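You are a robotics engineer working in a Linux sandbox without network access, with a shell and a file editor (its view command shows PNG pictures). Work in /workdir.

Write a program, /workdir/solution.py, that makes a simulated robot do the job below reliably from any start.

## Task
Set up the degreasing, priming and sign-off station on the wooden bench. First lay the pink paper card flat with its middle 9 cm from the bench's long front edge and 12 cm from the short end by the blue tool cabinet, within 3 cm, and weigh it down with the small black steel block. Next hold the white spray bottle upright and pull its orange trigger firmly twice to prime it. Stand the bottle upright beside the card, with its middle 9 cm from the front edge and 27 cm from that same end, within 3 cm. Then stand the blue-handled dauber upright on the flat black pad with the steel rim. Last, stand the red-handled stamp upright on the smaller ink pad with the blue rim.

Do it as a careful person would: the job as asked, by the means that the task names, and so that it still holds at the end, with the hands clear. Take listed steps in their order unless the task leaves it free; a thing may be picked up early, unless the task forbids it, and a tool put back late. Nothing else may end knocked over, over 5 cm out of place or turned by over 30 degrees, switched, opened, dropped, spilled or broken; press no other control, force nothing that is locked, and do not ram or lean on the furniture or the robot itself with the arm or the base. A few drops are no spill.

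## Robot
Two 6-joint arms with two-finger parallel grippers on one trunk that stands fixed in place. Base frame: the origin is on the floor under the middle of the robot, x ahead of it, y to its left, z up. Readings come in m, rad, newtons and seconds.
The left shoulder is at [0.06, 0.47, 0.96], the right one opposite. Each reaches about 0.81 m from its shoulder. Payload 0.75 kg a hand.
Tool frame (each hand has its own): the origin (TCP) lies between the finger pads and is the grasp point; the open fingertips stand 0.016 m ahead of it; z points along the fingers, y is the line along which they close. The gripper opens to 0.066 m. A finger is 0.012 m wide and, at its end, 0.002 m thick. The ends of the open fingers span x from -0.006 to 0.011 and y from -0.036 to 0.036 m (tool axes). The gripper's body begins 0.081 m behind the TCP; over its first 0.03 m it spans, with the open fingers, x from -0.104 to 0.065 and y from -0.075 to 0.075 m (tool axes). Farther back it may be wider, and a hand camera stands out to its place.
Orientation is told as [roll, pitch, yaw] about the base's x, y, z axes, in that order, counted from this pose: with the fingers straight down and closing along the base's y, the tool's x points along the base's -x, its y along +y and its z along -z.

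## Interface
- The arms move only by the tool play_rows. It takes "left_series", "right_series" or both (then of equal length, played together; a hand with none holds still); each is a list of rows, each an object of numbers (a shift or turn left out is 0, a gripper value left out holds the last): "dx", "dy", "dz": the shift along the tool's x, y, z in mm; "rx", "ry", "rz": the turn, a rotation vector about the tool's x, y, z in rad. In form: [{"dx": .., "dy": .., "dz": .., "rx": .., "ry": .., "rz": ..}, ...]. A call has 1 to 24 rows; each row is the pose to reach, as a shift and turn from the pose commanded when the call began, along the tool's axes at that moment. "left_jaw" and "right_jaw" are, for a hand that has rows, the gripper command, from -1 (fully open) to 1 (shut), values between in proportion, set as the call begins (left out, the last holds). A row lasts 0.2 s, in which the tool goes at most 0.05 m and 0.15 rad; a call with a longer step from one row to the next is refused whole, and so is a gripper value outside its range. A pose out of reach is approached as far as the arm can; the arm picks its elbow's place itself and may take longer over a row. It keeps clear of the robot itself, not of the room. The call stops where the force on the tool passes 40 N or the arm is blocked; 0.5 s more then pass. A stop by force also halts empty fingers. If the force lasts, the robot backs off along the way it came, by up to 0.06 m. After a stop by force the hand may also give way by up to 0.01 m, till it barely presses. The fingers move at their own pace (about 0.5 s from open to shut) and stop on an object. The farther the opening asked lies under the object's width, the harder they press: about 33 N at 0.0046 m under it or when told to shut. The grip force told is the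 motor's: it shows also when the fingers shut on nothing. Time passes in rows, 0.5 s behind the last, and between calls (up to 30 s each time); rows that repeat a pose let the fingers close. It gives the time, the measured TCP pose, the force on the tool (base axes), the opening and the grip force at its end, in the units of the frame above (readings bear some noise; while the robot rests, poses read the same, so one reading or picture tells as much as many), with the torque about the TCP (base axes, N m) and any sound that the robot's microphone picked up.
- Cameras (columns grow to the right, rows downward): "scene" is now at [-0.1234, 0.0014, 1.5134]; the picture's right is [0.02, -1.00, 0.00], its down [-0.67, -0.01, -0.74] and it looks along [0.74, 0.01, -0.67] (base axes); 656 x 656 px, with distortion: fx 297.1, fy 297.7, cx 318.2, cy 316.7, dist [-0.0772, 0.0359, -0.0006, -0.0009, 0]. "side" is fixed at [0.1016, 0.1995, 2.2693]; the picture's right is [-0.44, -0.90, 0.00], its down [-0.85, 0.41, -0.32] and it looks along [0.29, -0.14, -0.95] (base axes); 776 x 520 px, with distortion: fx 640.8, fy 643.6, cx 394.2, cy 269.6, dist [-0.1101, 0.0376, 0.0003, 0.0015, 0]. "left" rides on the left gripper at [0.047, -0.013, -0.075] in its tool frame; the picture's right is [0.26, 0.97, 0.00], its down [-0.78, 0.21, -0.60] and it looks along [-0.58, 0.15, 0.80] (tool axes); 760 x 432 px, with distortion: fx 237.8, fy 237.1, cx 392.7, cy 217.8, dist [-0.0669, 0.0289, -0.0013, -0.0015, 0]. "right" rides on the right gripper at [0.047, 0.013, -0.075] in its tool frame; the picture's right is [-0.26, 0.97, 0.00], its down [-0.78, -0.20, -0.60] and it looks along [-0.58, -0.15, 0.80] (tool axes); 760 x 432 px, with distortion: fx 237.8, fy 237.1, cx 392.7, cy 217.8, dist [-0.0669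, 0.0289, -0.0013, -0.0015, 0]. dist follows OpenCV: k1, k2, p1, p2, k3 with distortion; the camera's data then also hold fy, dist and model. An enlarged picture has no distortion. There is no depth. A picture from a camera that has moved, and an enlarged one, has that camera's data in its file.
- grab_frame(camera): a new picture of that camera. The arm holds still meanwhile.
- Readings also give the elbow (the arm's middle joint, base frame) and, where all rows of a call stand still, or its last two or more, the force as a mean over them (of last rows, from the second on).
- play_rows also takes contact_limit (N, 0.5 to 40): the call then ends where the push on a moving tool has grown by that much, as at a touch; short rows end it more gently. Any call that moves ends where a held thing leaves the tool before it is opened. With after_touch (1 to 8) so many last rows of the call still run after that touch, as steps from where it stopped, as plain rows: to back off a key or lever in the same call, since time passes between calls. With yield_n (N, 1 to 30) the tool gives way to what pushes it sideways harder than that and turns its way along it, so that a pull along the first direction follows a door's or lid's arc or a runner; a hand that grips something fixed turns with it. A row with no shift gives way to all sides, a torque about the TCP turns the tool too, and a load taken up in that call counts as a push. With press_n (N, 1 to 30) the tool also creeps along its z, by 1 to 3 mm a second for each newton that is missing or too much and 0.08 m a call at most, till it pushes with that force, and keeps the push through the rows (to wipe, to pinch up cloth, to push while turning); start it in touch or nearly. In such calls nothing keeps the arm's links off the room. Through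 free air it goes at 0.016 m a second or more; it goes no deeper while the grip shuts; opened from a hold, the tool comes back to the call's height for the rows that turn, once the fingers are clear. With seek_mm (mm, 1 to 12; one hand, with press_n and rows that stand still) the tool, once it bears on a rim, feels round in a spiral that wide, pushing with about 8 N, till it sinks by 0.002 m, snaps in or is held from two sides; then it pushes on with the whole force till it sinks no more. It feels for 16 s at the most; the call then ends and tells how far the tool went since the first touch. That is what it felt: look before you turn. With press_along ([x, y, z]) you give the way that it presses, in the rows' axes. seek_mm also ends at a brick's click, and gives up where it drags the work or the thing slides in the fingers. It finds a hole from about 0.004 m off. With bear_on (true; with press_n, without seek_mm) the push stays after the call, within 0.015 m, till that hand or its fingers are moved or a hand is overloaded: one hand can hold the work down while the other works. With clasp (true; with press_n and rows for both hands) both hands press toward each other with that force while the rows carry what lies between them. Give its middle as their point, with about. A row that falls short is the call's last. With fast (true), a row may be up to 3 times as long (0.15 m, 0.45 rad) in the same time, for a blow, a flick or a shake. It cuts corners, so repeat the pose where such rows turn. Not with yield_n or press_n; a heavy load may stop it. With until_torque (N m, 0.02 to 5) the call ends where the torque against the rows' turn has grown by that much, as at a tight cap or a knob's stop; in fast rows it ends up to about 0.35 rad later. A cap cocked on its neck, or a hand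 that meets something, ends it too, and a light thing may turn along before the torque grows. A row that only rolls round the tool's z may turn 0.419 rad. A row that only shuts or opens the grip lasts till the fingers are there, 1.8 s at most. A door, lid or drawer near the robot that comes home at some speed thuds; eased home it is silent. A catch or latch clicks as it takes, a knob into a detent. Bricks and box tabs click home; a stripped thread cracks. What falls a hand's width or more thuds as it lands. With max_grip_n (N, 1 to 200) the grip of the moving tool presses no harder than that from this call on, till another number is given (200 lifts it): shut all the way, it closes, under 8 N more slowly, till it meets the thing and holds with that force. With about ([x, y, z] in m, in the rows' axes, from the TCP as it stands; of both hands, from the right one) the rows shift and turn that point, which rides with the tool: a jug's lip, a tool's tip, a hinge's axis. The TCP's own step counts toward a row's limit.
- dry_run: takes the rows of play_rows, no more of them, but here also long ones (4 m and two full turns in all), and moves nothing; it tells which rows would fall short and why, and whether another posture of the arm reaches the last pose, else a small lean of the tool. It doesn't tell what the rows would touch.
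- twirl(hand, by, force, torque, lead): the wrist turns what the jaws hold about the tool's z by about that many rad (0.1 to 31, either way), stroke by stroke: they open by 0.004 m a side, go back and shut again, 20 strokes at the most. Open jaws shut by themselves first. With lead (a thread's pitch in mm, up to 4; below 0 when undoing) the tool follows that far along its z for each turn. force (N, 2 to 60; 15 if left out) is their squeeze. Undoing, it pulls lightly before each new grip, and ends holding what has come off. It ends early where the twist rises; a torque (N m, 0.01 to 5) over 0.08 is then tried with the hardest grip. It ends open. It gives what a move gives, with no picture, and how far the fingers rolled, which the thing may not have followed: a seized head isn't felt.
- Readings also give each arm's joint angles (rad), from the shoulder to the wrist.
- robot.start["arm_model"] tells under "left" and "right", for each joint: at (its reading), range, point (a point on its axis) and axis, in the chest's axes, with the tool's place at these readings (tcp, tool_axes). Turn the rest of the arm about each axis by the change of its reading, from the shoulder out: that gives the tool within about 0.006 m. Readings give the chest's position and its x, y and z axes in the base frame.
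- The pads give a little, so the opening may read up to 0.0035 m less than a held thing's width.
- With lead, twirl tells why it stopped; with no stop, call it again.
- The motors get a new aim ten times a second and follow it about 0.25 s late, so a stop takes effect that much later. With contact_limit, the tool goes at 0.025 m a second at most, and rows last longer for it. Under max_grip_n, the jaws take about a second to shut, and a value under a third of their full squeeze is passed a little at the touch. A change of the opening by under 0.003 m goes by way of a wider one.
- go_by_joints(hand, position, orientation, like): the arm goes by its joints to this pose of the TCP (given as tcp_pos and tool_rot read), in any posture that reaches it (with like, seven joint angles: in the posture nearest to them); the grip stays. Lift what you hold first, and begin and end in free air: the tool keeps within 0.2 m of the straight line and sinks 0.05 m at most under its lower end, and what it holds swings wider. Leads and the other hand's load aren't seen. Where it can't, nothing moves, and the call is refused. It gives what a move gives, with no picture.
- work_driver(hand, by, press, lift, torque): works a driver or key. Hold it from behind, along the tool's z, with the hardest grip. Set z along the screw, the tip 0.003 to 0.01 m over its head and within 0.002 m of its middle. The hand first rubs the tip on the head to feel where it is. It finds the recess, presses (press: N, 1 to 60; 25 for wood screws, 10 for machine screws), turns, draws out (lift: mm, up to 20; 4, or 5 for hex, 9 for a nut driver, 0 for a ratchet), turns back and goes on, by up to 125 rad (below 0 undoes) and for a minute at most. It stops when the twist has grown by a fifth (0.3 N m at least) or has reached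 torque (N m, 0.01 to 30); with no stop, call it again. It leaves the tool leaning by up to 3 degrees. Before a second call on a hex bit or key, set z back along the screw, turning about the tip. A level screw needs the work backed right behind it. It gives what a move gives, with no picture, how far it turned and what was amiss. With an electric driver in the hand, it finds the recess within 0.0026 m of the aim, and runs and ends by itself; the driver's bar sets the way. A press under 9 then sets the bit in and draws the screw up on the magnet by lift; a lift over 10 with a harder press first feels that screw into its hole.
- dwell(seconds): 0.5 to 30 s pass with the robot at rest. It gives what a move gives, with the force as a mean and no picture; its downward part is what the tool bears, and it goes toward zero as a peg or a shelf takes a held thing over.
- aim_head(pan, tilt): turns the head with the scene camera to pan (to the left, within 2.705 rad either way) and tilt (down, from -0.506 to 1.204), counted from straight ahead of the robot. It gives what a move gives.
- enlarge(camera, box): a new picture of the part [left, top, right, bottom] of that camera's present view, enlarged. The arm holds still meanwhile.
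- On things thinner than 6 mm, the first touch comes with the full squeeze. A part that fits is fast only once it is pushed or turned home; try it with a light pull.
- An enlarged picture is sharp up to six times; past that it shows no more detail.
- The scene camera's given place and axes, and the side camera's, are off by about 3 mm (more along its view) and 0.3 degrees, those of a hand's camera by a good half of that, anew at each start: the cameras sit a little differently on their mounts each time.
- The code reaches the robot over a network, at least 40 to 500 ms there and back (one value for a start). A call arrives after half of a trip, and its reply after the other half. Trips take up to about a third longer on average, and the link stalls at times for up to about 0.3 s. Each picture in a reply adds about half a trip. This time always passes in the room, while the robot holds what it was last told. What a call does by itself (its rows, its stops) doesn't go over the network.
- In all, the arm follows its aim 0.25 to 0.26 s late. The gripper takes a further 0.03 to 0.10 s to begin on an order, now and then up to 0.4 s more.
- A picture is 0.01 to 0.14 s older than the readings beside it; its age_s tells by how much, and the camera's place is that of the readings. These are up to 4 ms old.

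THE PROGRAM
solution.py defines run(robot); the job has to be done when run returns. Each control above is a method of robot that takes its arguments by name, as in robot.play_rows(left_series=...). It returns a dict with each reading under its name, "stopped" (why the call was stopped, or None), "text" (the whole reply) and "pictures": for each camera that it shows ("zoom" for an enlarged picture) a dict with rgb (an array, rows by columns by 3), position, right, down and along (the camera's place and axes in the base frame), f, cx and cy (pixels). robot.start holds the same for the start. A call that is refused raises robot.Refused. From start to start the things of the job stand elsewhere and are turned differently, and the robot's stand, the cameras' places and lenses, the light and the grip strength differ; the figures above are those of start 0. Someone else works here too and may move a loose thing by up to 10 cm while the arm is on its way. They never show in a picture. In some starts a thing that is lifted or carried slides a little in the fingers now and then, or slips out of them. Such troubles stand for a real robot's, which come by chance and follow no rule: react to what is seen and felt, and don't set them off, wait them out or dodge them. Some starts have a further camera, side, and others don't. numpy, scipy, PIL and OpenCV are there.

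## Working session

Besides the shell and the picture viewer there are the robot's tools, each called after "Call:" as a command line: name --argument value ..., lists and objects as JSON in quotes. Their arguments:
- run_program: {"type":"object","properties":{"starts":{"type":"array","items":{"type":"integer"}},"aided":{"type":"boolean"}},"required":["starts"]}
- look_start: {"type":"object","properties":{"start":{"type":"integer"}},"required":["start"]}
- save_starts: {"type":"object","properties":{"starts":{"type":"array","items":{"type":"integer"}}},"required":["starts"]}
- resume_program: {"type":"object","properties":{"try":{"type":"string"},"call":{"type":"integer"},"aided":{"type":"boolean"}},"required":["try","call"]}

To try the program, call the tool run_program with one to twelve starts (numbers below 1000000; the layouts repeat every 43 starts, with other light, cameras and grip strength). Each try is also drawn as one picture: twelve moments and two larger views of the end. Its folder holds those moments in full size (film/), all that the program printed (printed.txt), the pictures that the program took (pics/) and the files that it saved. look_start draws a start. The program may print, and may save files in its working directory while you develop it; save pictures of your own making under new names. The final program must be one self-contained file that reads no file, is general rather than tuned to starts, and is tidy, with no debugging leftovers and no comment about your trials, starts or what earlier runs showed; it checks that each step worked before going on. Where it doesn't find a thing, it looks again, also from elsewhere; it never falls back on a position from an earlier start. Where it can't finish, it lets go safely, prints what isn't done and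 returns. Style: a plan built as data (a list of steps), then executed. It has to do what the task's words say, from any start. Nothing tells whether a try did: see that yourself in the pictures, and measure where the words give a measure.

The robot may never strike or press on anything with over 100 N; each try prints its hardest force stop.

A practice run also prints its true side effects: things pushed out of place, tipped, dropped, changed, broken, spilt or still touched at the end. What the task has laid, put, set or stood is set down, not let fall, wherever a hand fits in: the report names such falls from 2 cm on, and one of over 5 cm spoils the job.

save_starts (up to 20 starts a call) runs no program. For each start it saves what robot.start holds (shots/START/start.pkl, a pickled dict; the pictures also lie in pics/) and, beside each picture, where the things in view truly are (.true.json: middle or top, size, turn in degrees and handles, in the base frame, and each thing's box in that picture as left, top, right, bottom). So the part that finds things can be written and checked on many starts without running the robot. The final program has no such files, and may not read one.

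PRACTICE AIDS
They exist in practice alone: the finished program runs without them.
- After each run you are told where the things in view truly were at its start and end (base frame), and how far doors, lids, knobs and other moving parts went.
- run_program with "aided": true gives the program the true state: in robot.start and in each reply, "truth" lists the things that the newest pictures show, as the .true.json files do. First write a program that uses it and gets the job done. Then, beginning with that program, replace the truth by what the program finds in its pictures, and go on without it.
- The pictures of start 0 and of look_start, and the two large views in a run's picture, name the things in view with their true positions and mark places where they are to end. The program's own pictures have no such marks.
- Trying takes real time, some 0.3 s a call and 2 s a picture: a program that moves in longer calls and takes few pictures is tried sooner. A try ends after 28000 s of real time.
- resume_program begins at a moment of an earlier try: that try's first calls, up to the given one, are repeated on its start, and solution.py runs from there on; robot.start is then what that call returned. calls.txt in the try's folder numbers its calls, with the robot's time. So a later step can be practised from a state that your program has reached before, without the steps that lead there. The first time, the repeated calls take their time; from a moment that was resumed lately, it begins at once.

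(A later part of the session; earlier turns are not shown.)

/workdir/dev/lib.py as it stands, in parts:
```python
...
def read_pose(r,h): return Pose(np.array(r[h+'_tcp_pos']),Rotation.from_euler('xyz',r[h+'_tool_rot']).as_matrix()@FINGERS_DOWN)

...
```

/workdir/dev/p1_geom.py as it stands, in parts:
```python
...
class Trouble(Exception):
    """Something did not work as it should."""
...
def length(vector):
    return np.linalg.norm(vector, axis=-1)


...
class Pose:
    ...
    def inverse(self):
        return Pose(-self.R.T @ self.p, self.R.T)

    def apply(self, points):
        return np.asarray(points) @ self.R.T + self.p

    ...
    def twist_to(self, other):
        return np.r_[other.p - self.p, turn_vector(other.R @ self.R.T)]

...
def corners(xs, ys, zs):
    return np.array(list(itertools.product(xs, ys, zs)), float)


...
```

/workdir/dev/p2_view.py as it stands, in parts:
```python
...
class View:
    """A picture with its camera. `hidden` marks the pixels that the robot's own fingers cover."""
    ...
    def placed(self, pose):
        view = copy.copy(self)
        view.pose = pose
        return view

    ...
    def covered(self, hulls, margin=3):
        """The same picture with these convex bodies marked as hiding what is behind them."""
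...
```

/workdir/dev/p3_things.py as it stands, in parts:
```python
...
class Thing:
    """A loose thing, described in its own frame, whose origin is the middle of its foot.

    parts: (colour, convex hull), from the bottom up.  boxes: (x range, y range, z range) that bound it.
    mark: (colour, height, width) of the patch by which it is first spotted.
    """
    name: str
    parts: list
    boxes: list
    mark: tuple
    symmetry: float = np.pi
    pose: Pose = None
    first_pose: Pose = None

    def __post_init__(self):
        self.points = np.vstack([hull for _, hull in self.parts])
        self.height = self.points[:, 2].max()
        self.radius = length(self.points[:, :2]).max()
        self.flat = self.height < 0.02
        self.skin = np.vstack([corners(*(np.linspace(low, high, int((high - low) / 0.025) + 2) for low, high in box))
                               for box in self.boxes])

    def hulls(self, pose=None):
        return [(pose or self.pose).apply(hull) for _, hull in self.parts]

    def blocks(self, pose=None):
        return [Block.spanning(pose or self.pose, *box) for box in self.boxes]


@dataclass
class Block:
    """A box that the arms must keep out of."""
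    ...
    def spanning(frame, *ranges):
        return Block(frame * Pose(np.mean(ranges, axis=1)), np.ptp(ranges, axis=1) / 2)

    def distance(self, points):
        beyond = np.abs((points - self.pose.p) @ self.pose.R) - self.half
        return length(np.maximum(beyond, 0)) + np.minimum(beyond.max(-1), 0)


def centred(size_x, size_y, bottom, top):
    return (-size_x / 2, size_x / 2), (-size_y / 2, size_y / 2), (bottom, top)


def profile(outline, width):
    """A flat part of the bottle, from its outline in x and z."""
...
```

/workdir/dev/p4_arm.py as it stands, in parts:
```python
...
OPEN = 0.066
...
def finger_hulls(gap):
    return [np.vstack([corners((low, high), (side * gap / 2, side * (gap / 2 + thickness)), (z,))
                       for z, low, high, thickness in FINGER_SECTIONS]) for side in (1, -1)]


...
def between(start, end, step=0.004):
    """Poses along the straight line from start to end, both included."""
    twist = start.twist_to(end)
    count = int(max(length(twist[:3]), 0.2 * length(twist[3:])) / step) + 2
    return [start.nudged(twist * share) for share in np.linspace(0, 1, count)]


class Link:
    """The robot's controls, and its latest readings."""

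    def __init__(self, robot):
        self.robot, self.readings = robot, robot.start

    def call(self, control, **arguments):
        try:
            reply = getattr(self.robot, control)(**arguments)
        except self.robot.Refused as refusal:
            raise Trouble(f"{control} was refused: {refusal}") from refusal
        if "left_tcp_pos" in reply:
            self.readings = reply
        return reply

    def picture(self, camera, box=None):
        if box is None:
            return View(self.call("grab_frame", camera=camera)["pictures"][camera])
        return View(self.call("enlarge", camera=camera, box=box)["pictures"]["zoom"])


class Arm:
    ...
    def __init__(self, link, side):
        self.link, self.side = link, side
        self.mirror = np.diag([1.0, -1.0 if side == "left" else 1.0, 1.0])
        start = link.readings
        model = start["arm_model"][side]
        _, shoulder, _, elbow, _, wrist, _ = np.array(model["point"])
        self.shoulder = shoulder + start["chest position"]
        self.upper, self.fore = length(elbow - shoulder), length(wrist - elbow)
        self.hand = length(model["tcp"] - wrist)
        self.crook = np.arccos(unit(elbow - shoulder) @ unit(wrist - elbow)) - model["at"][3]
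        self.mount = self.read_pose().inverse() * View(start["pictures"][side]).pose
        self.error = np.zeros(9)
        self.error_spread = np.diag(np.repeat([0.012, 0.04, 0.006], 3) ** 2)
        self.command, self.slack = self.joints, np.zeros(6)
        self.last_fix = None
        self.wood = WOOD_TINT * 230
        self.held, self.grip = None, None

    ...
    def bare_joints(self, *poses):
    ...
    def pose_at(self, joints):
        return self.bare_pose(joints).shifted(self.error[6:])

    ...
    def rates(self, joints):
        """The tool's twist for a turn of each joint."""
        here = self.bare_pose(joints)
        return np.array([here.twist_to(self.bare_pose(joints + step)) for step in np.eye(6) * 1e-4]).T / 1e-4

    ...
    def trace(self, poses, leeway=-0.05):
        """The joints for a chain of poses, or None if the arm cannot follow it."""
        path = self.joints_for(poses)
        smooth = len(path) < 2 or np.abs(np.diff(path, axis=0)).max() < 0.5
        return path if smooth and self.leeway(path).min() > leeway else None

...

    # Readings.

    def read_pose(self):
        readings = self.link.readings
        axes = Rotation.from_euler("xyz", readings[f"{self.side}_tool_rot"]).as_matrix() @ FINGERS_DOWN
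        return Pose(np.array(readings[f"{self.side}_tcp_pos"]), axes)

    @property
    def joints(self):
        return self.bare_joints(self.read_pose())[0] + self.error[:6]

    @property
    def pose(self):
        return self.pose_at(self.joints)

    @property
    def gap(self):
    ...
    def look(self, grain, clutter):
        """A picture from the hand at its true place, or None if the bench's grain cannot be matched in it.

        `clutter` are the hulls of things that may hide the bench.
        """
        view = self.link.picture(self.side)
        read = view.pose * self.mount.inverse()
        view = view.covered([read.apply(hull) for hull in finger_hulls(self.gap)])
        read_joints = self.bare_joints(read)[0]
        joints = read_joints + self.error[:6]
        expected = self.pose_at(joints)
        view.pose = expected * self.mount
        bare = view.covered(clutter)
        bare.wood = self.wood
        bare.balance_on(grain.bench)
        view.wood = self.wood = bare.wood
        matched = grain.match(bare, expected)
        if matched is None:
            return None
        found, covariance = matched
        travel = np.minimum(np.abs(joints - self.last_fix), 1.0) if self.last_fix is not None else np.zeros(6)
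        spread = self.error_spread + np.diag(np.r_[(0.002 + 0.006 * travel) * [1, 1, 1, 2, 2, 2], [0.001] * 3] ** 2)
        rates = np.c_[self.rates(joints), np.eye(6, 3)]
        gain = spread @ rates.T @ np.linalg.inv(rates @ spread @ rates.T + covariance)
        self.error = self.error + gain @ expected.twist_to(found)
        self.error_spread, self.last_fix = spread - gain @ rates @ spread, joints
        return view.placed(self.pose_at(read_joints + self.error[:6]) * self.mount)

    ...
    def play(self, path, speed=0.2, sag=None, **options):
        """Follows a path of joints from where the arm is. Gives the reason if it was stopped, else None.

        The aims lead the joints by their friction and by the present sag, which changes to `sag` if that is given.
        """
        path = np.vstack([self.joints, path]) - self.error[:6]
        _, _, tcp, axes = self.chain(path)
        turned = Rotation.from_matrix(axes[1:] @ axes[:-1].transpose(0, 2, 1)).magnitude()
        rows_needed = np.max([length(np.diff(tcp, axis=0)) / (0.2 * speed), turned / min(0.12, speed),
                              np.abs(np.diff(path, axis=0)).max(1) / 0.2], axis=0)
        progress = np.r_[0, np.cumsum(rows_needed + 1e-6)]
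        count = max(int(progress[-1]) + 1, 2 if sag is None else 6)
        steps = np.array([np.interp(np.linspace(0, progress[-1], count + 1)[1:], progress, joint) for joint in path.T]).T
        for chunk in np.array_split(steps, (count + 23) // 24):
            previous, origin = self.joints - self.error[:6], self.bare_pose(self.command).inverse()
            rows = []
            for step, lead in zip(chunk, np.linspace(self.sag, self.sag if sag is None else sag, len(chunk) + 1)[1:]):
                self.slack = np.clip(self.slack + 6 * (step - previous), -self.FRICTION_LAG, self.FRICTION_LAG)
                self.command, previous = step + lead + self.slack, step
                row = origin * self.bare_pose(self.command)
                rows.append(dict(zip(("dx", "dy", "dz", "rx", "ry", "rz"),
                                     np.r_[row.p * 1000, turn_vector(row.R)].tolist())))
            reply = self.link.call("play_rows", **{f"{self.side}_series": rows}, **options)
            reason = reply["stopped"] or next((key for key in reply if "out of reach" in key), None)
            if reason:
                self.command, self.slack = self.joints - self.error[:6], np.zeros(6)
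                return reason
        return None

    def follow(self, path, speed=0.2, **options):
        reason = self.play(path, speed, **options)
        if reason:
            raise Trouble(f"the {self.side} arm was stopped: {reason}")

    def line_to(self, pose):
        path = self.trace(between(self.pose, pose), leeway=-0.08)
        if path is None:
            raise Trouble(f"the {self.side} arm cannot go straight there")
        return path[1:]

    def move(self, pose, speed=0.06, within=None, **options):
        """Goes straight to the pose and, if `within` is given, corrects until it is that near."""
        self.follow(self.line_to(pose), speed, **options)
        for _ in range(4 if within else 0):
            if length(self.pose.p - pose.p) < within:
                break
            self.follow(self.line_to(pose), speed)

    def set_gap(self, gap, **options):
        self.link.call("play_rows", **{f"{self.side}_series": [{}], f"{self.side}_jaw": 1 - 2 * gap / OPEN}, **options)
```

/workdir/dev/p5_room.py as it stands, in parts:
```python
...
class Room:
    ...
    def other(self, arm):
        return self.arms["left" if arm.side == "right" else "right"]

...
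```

View /workdir/m.png

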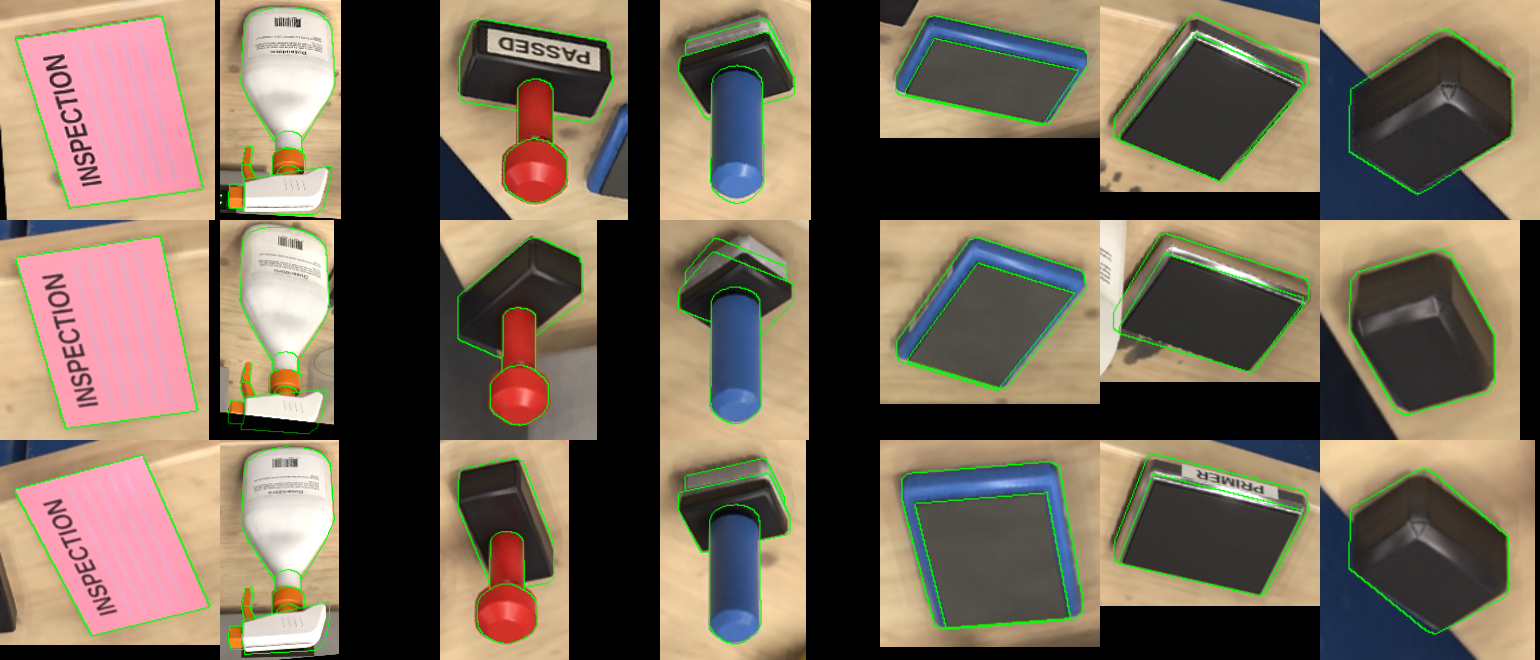

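```bash
cd /workdir; cp -r dev dev_bak1; python3 - <<'E'
p='dev/p3_things.py'; s=open(p).read()
s=s.replace('''    pose: Pose = None
    first_pose: Pose = None
''','''    pose: Pose = None
    home: Pose = None
''')
s=s.replace('''    mark: (colour, height, width) of the patch by which it is first spotted.
''','''    mark: (colour, height, width) of the patch by which it is first spotted.
    home: where it stood before the robot first took it.
''')
s=s.replace('''        self.skin = np.vstack([corners(*(np.linspace(low, high, int((high - low) / 0.025) + 2) for low, high in box))
                               for box in self.boxes])
''','''        step = 0.012 if self.flat else 0.025
        self.skin = np.vstack([corners(*(np.linspace(low, high, int((high - low) / step) + 2) for low, high in box))
                               for box in self.boxes])
''')
s=s.replace('''        return [Block.spanning(pose or self.pose, *box) for box in self.boxes]
''','''        return [Block.spanning(pose or self.pose, *box) for box in self.boxes]

    def foot(self, pose=None):
        return Block.spanning(pose or self.pose, *self.boxes[0])
''')
s=s.replace('''        return length(np.maximum(beyond, 0)) + np.minimum(beyond.max(-1), 0)
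''','''        return length(np.maximum(beyond, 0)) + np.minimum(beyond.max(-1), 0)

    def spacing(self, other):
        """The gap between two upright boxes seen from above; below zero, how far they overlap."""
        axes = np.hstack([self.pose.R[:2, :2], other.pose.R[:2, :2]])
        extent = sum(np.abs(axes.T @ box.pose.R[:2, :2]) @ box.half[:2] for box in (self, other))
        return (np.abs((other.pose.p - self.pose.p)[:2] @ axes) - extent).max()
''')
open(p,'w').write(s)

p='dev/p4_arm.py'; s=open(p).read()
s=s.replace('''    """The robot's controls, and its latest readings."""

    def __init__(self, robot):
        self.robot, self.readings = robot, robot.start
''','''    """The robot's controls, its latest readings, and the number of clicks that it has heard."""

    def __init__(self, robot):
        self.robot, self.readings, self.clicks = robot, robot.start, 0
''')
s=s.replace('''            self.readings = reply
        return reply''','''            self.readings = reply
        self.clicks += str(reply.get("heard")).count("click")
        return reply''')
s=s.replace("self.held, self.grip = None, None","self.held, self.grip, self.held_gap = None, None, 0.0")
a=s.index("    @property\n    def held_pose"); b=s.index("        read_joints = self.bare_joints(read)[0]")
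s=s[:a]+'''    def bearing(self, weight):
        """The sag with which the arm bears this weight where it is now."""
        return weight * self.GIVE * self.rates(self.joints)[2]

    def track_load(self):
        """Keeps the held thing's pose up to date, and makes sure that it is still there."""
        thing = self.held
        if thing:
            thing.pose = self.pose * self.grip.inverse()
            if self.gap < 0.4 * self.held_gap:
                self.held = None
                raise Trouble(f"the {thing.name} slipped out of the hand")

    def picture(self):
        """A picture from the hand, placed where the hand is thought to be."""
        view = self.link.picture(self.side).placed(self.pose * self.mount)
        view.wood = self.wood
        return view.covered([self.pose.apply(hull) for hull in finger_hulls(self.gap)])

    def look(self, grain, clutter):
        """A picture from the hand at its true place, or None if the bench's grain cannot be matched in it.

        `clutter` are the hulls of things that may hide the bench.
        """
'''+s[b:]
s=s.replace('''        read_joints = self.bare_joints(read)[0]
        joints = read_joints + self.error[:6]
        expected = self.pose_at(joints)
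        view.pose = expected * self.mount
        bare = view.covered(clutter)
        bare.wood = self.wood
        bare.balance_on''','''        view, joints, expected = self.picture(), self.joints, self.pose
        bare = view.covered(clutter)
        bare.balance_on''')
s=s.replace('''        return view.placed(self.pose_at(read_joints + self.error[:6]) * self.mount)''','''        self.track_load()
        return view.placed(self.pose * self.mount)''')
s=s.replace('''                self.command, self.slack = self.joints - self.error[:6], np.zeros(6)
                return reason
        return None
''','''                self.command, self.slack = self.joints - self.error[:6], np.zeros(6)
            self.track_load()
            if reason:
                return reason
        return None
''')
a=s.index("    def line_to(self")
s=s[:a]+'''    def line_to(self, pose):
        path = self.trace(between(self.pose, pose), leeway=-0.08)
        if path is None:
            raise Trouble(f"the {self.side} arm cannot go straight there")
        return path[1:]

    def move(self, pose, speed=0.06, **options):
        self.follow(self.line_to(pose), speed, **options)

    def settle(self, pose, within, blocked_at=0.03):
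        """Goes straight to the pose and corrects until it is that near. Backs off if it falls far short."""
        start, sag = self.pose, self.sag
        for _ in range(4):
            self.move(pose)
            miss = length(self.pose.p - pose.p)
            if miss < within:
                return
            if miss > blocked_at:
                self.move(start, sag=sag)
                raise Trouble(f"something is in the way of the {self.side} hand")

    def stay(self, rows=1, **options):
        self.link.call("play_rows", **{f"{self.side}_series": [{}] * rows}, **options)

    def set_gap(self, gap):
        self.stay(**{f"{self.side}_jaw": 1 - 2 * gap / OPEN})
'''
open(p,'w').write(s)
E
python3 - <<'E'
# does the picture's own camera pose equal read_pose*mount of the latest readings?
exec(open('/workdir/dev/lib.py').read())
import pickle
log=pickle.load(open('/workdir/runs/006_start1/log.pkl','rb'))
print(type(log), len(log))
x=log[0] if isinstance(log,list) else log
print(x.keys() if hasattr(x,'keys') else [type(y) for y in x])
E
cat runs/016*/calls.txt | sed -n 18,26p | cut -c1-200
```

```text
<class 'tuple'> 2
[<class 'dict'>, <class 'list'>]
18 32.1 s play_rows
19 32.2 s grab_frame
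20 33.9 s play_rows
21 34.0 s grab_frame
22 35.9 s play_rows
23 36.1 s grab_frame
24 37.4 s play_rows
25 38.5 s play_rows
26 38.6 s grab_frame
```

```bash
cd /workdir; python3 - <<'E'
exec(open('/workdir/dev/lib.py').read())
import pickle
st,log=pickle.load(open('/workdir/runs/006_start1/log.pkl','rb'))
mount={h:read_pose(st,h).inverse()*View(st['pictures'][h]).pose for h in('left','right')}
last=st
for e in log[:60]:
    r=e[-1] if not isinstance(e,dict) else e
    if isinstance(e,dict) and 'reply' in e: r=e['reply']
    if 'left_tcp_pos' in r: last=r
    for h in('left','right'):
        if h in (r.get('pictures') or {}):
            d=(read_pose(last,h)*mount[h]).twist_to(View(r['pictures'][h]).pose)
            print(h,'left_tcp_pos' in r,(d*1000).round(1))
E
```

```text
(no output)
```

```bash
cd /workdir; python3 - <<'E'
exec(open('/workdir/dev/lib.py').read())
import pickle
st,log=pickle.load(open('/workdir/runs/006_start1/log.pkl','rb'))
print(len(log)); 
for e in log[:3]+log[-3:]:
    print(type(e), list(e.keys())[:12] if isinstance(e,dict) else [ (type(x).__name__, list(x.keys())[:6] if isinstance(x,dict) else x) for x in e])
E
sed -n 1,44p dev/base0.py | grep -n "log" | head
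```

```text
41
<class 'tuple'> [('str', 'play_rows'), ('dict', ['left_series', 'right_series']), ('dict', ['stopped', 'text', 'time', 'left_tcp_pos', 'left_tool_rot', 'left_force']), ('dict', ['left', 'right'])]
<class 'tuple'> [('str', 'grab_frame'), ('dict', ['camera']), ('dict', ['stopped', 'text', 'taken', 'truth', 'pictures']), ('dict', ['left', 'right'])]
<class 'tuple'> [('str', 'enlarge'), ('dict', ['camera', 'box']), ('dict', ['stopped', 'text', '1.73 times; it has an f, cx and cy of its own', 'truth', 'pictures']), ('dict', ['left', 'right'])]
<class 'tuple'> [('str', 'grab_frame'), ('dict', ['camera']), ('dict', ['stopped', 'text', 'taken', 'truth', 'pictures']), ('dict', ['left', 'right'])]
<class 'tuple'> [('str', 'play_rows'), ('dict', ['left_series']), ('dict', ['stopped', 'text', 'time', 'left_tcp_pos', 'left_tool_rot', 'left_force']), ('dict', ['left', 'right'])]
<class 'tuple'> [('str', 'grab_frame'), ('dict', ['camera']), ('dict', ['stopped', 'text', 'taken', 'truth', 'pictures']), ('dict', ['left', 'right'])]
10:        s.r=robot; s.last=robot.start; s.log=[]
16:        s.log.append((name,k,r,{h:(p.copy(),R.copy()) for h,(p,R) in s.cmd.items()}))
34:    def save(s,name='log.pkl'): pickle.dump((s.r.start,s.log),open(name,'wb'))
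```

```bash
cd /workdir; python3 - <<'E'
exec(open('/workdir/dev/lib.py').read())
import pickle
for run in '123':
  st,log=pickle.load(open(f'/workdir/runs/006_start{run}/log.pkl','rb'))
  mount={h:read_pose(st,h).inverse()*View(st['pictures'][h]).pose for h in('left','right')}
  last=st; D=[]
  for n,k,r,_ in log:
    if 'left_tcp_pos' in r: last=r
    for h in('left','right'):
        if h in (r.get('pictures') or {}):
            D.append((read_pose(last,h)*mount[h]).twist_to(View(r['pictures'][h]).pose)*1000)
  D=np.array(D); print(len(D),np.abs(D).mean(0).round(1),np.abs(D).max(0).round(1))
E
```

```text
17 [0.9 0.8 0.6 1.6 1.9 1.9] [2.2 2.1 1.5 4.8 4.5 6.3]
17 [1.1 1.2 0.8 2.9 2.8 1.7] [2.8 3.2 1.5 6.5 7.5 5. ]
17 [0.8 0.9 0.5 2.7 1.5 1.3] [2.1 1.8 1.2 6.1 4.4 3. ]
```

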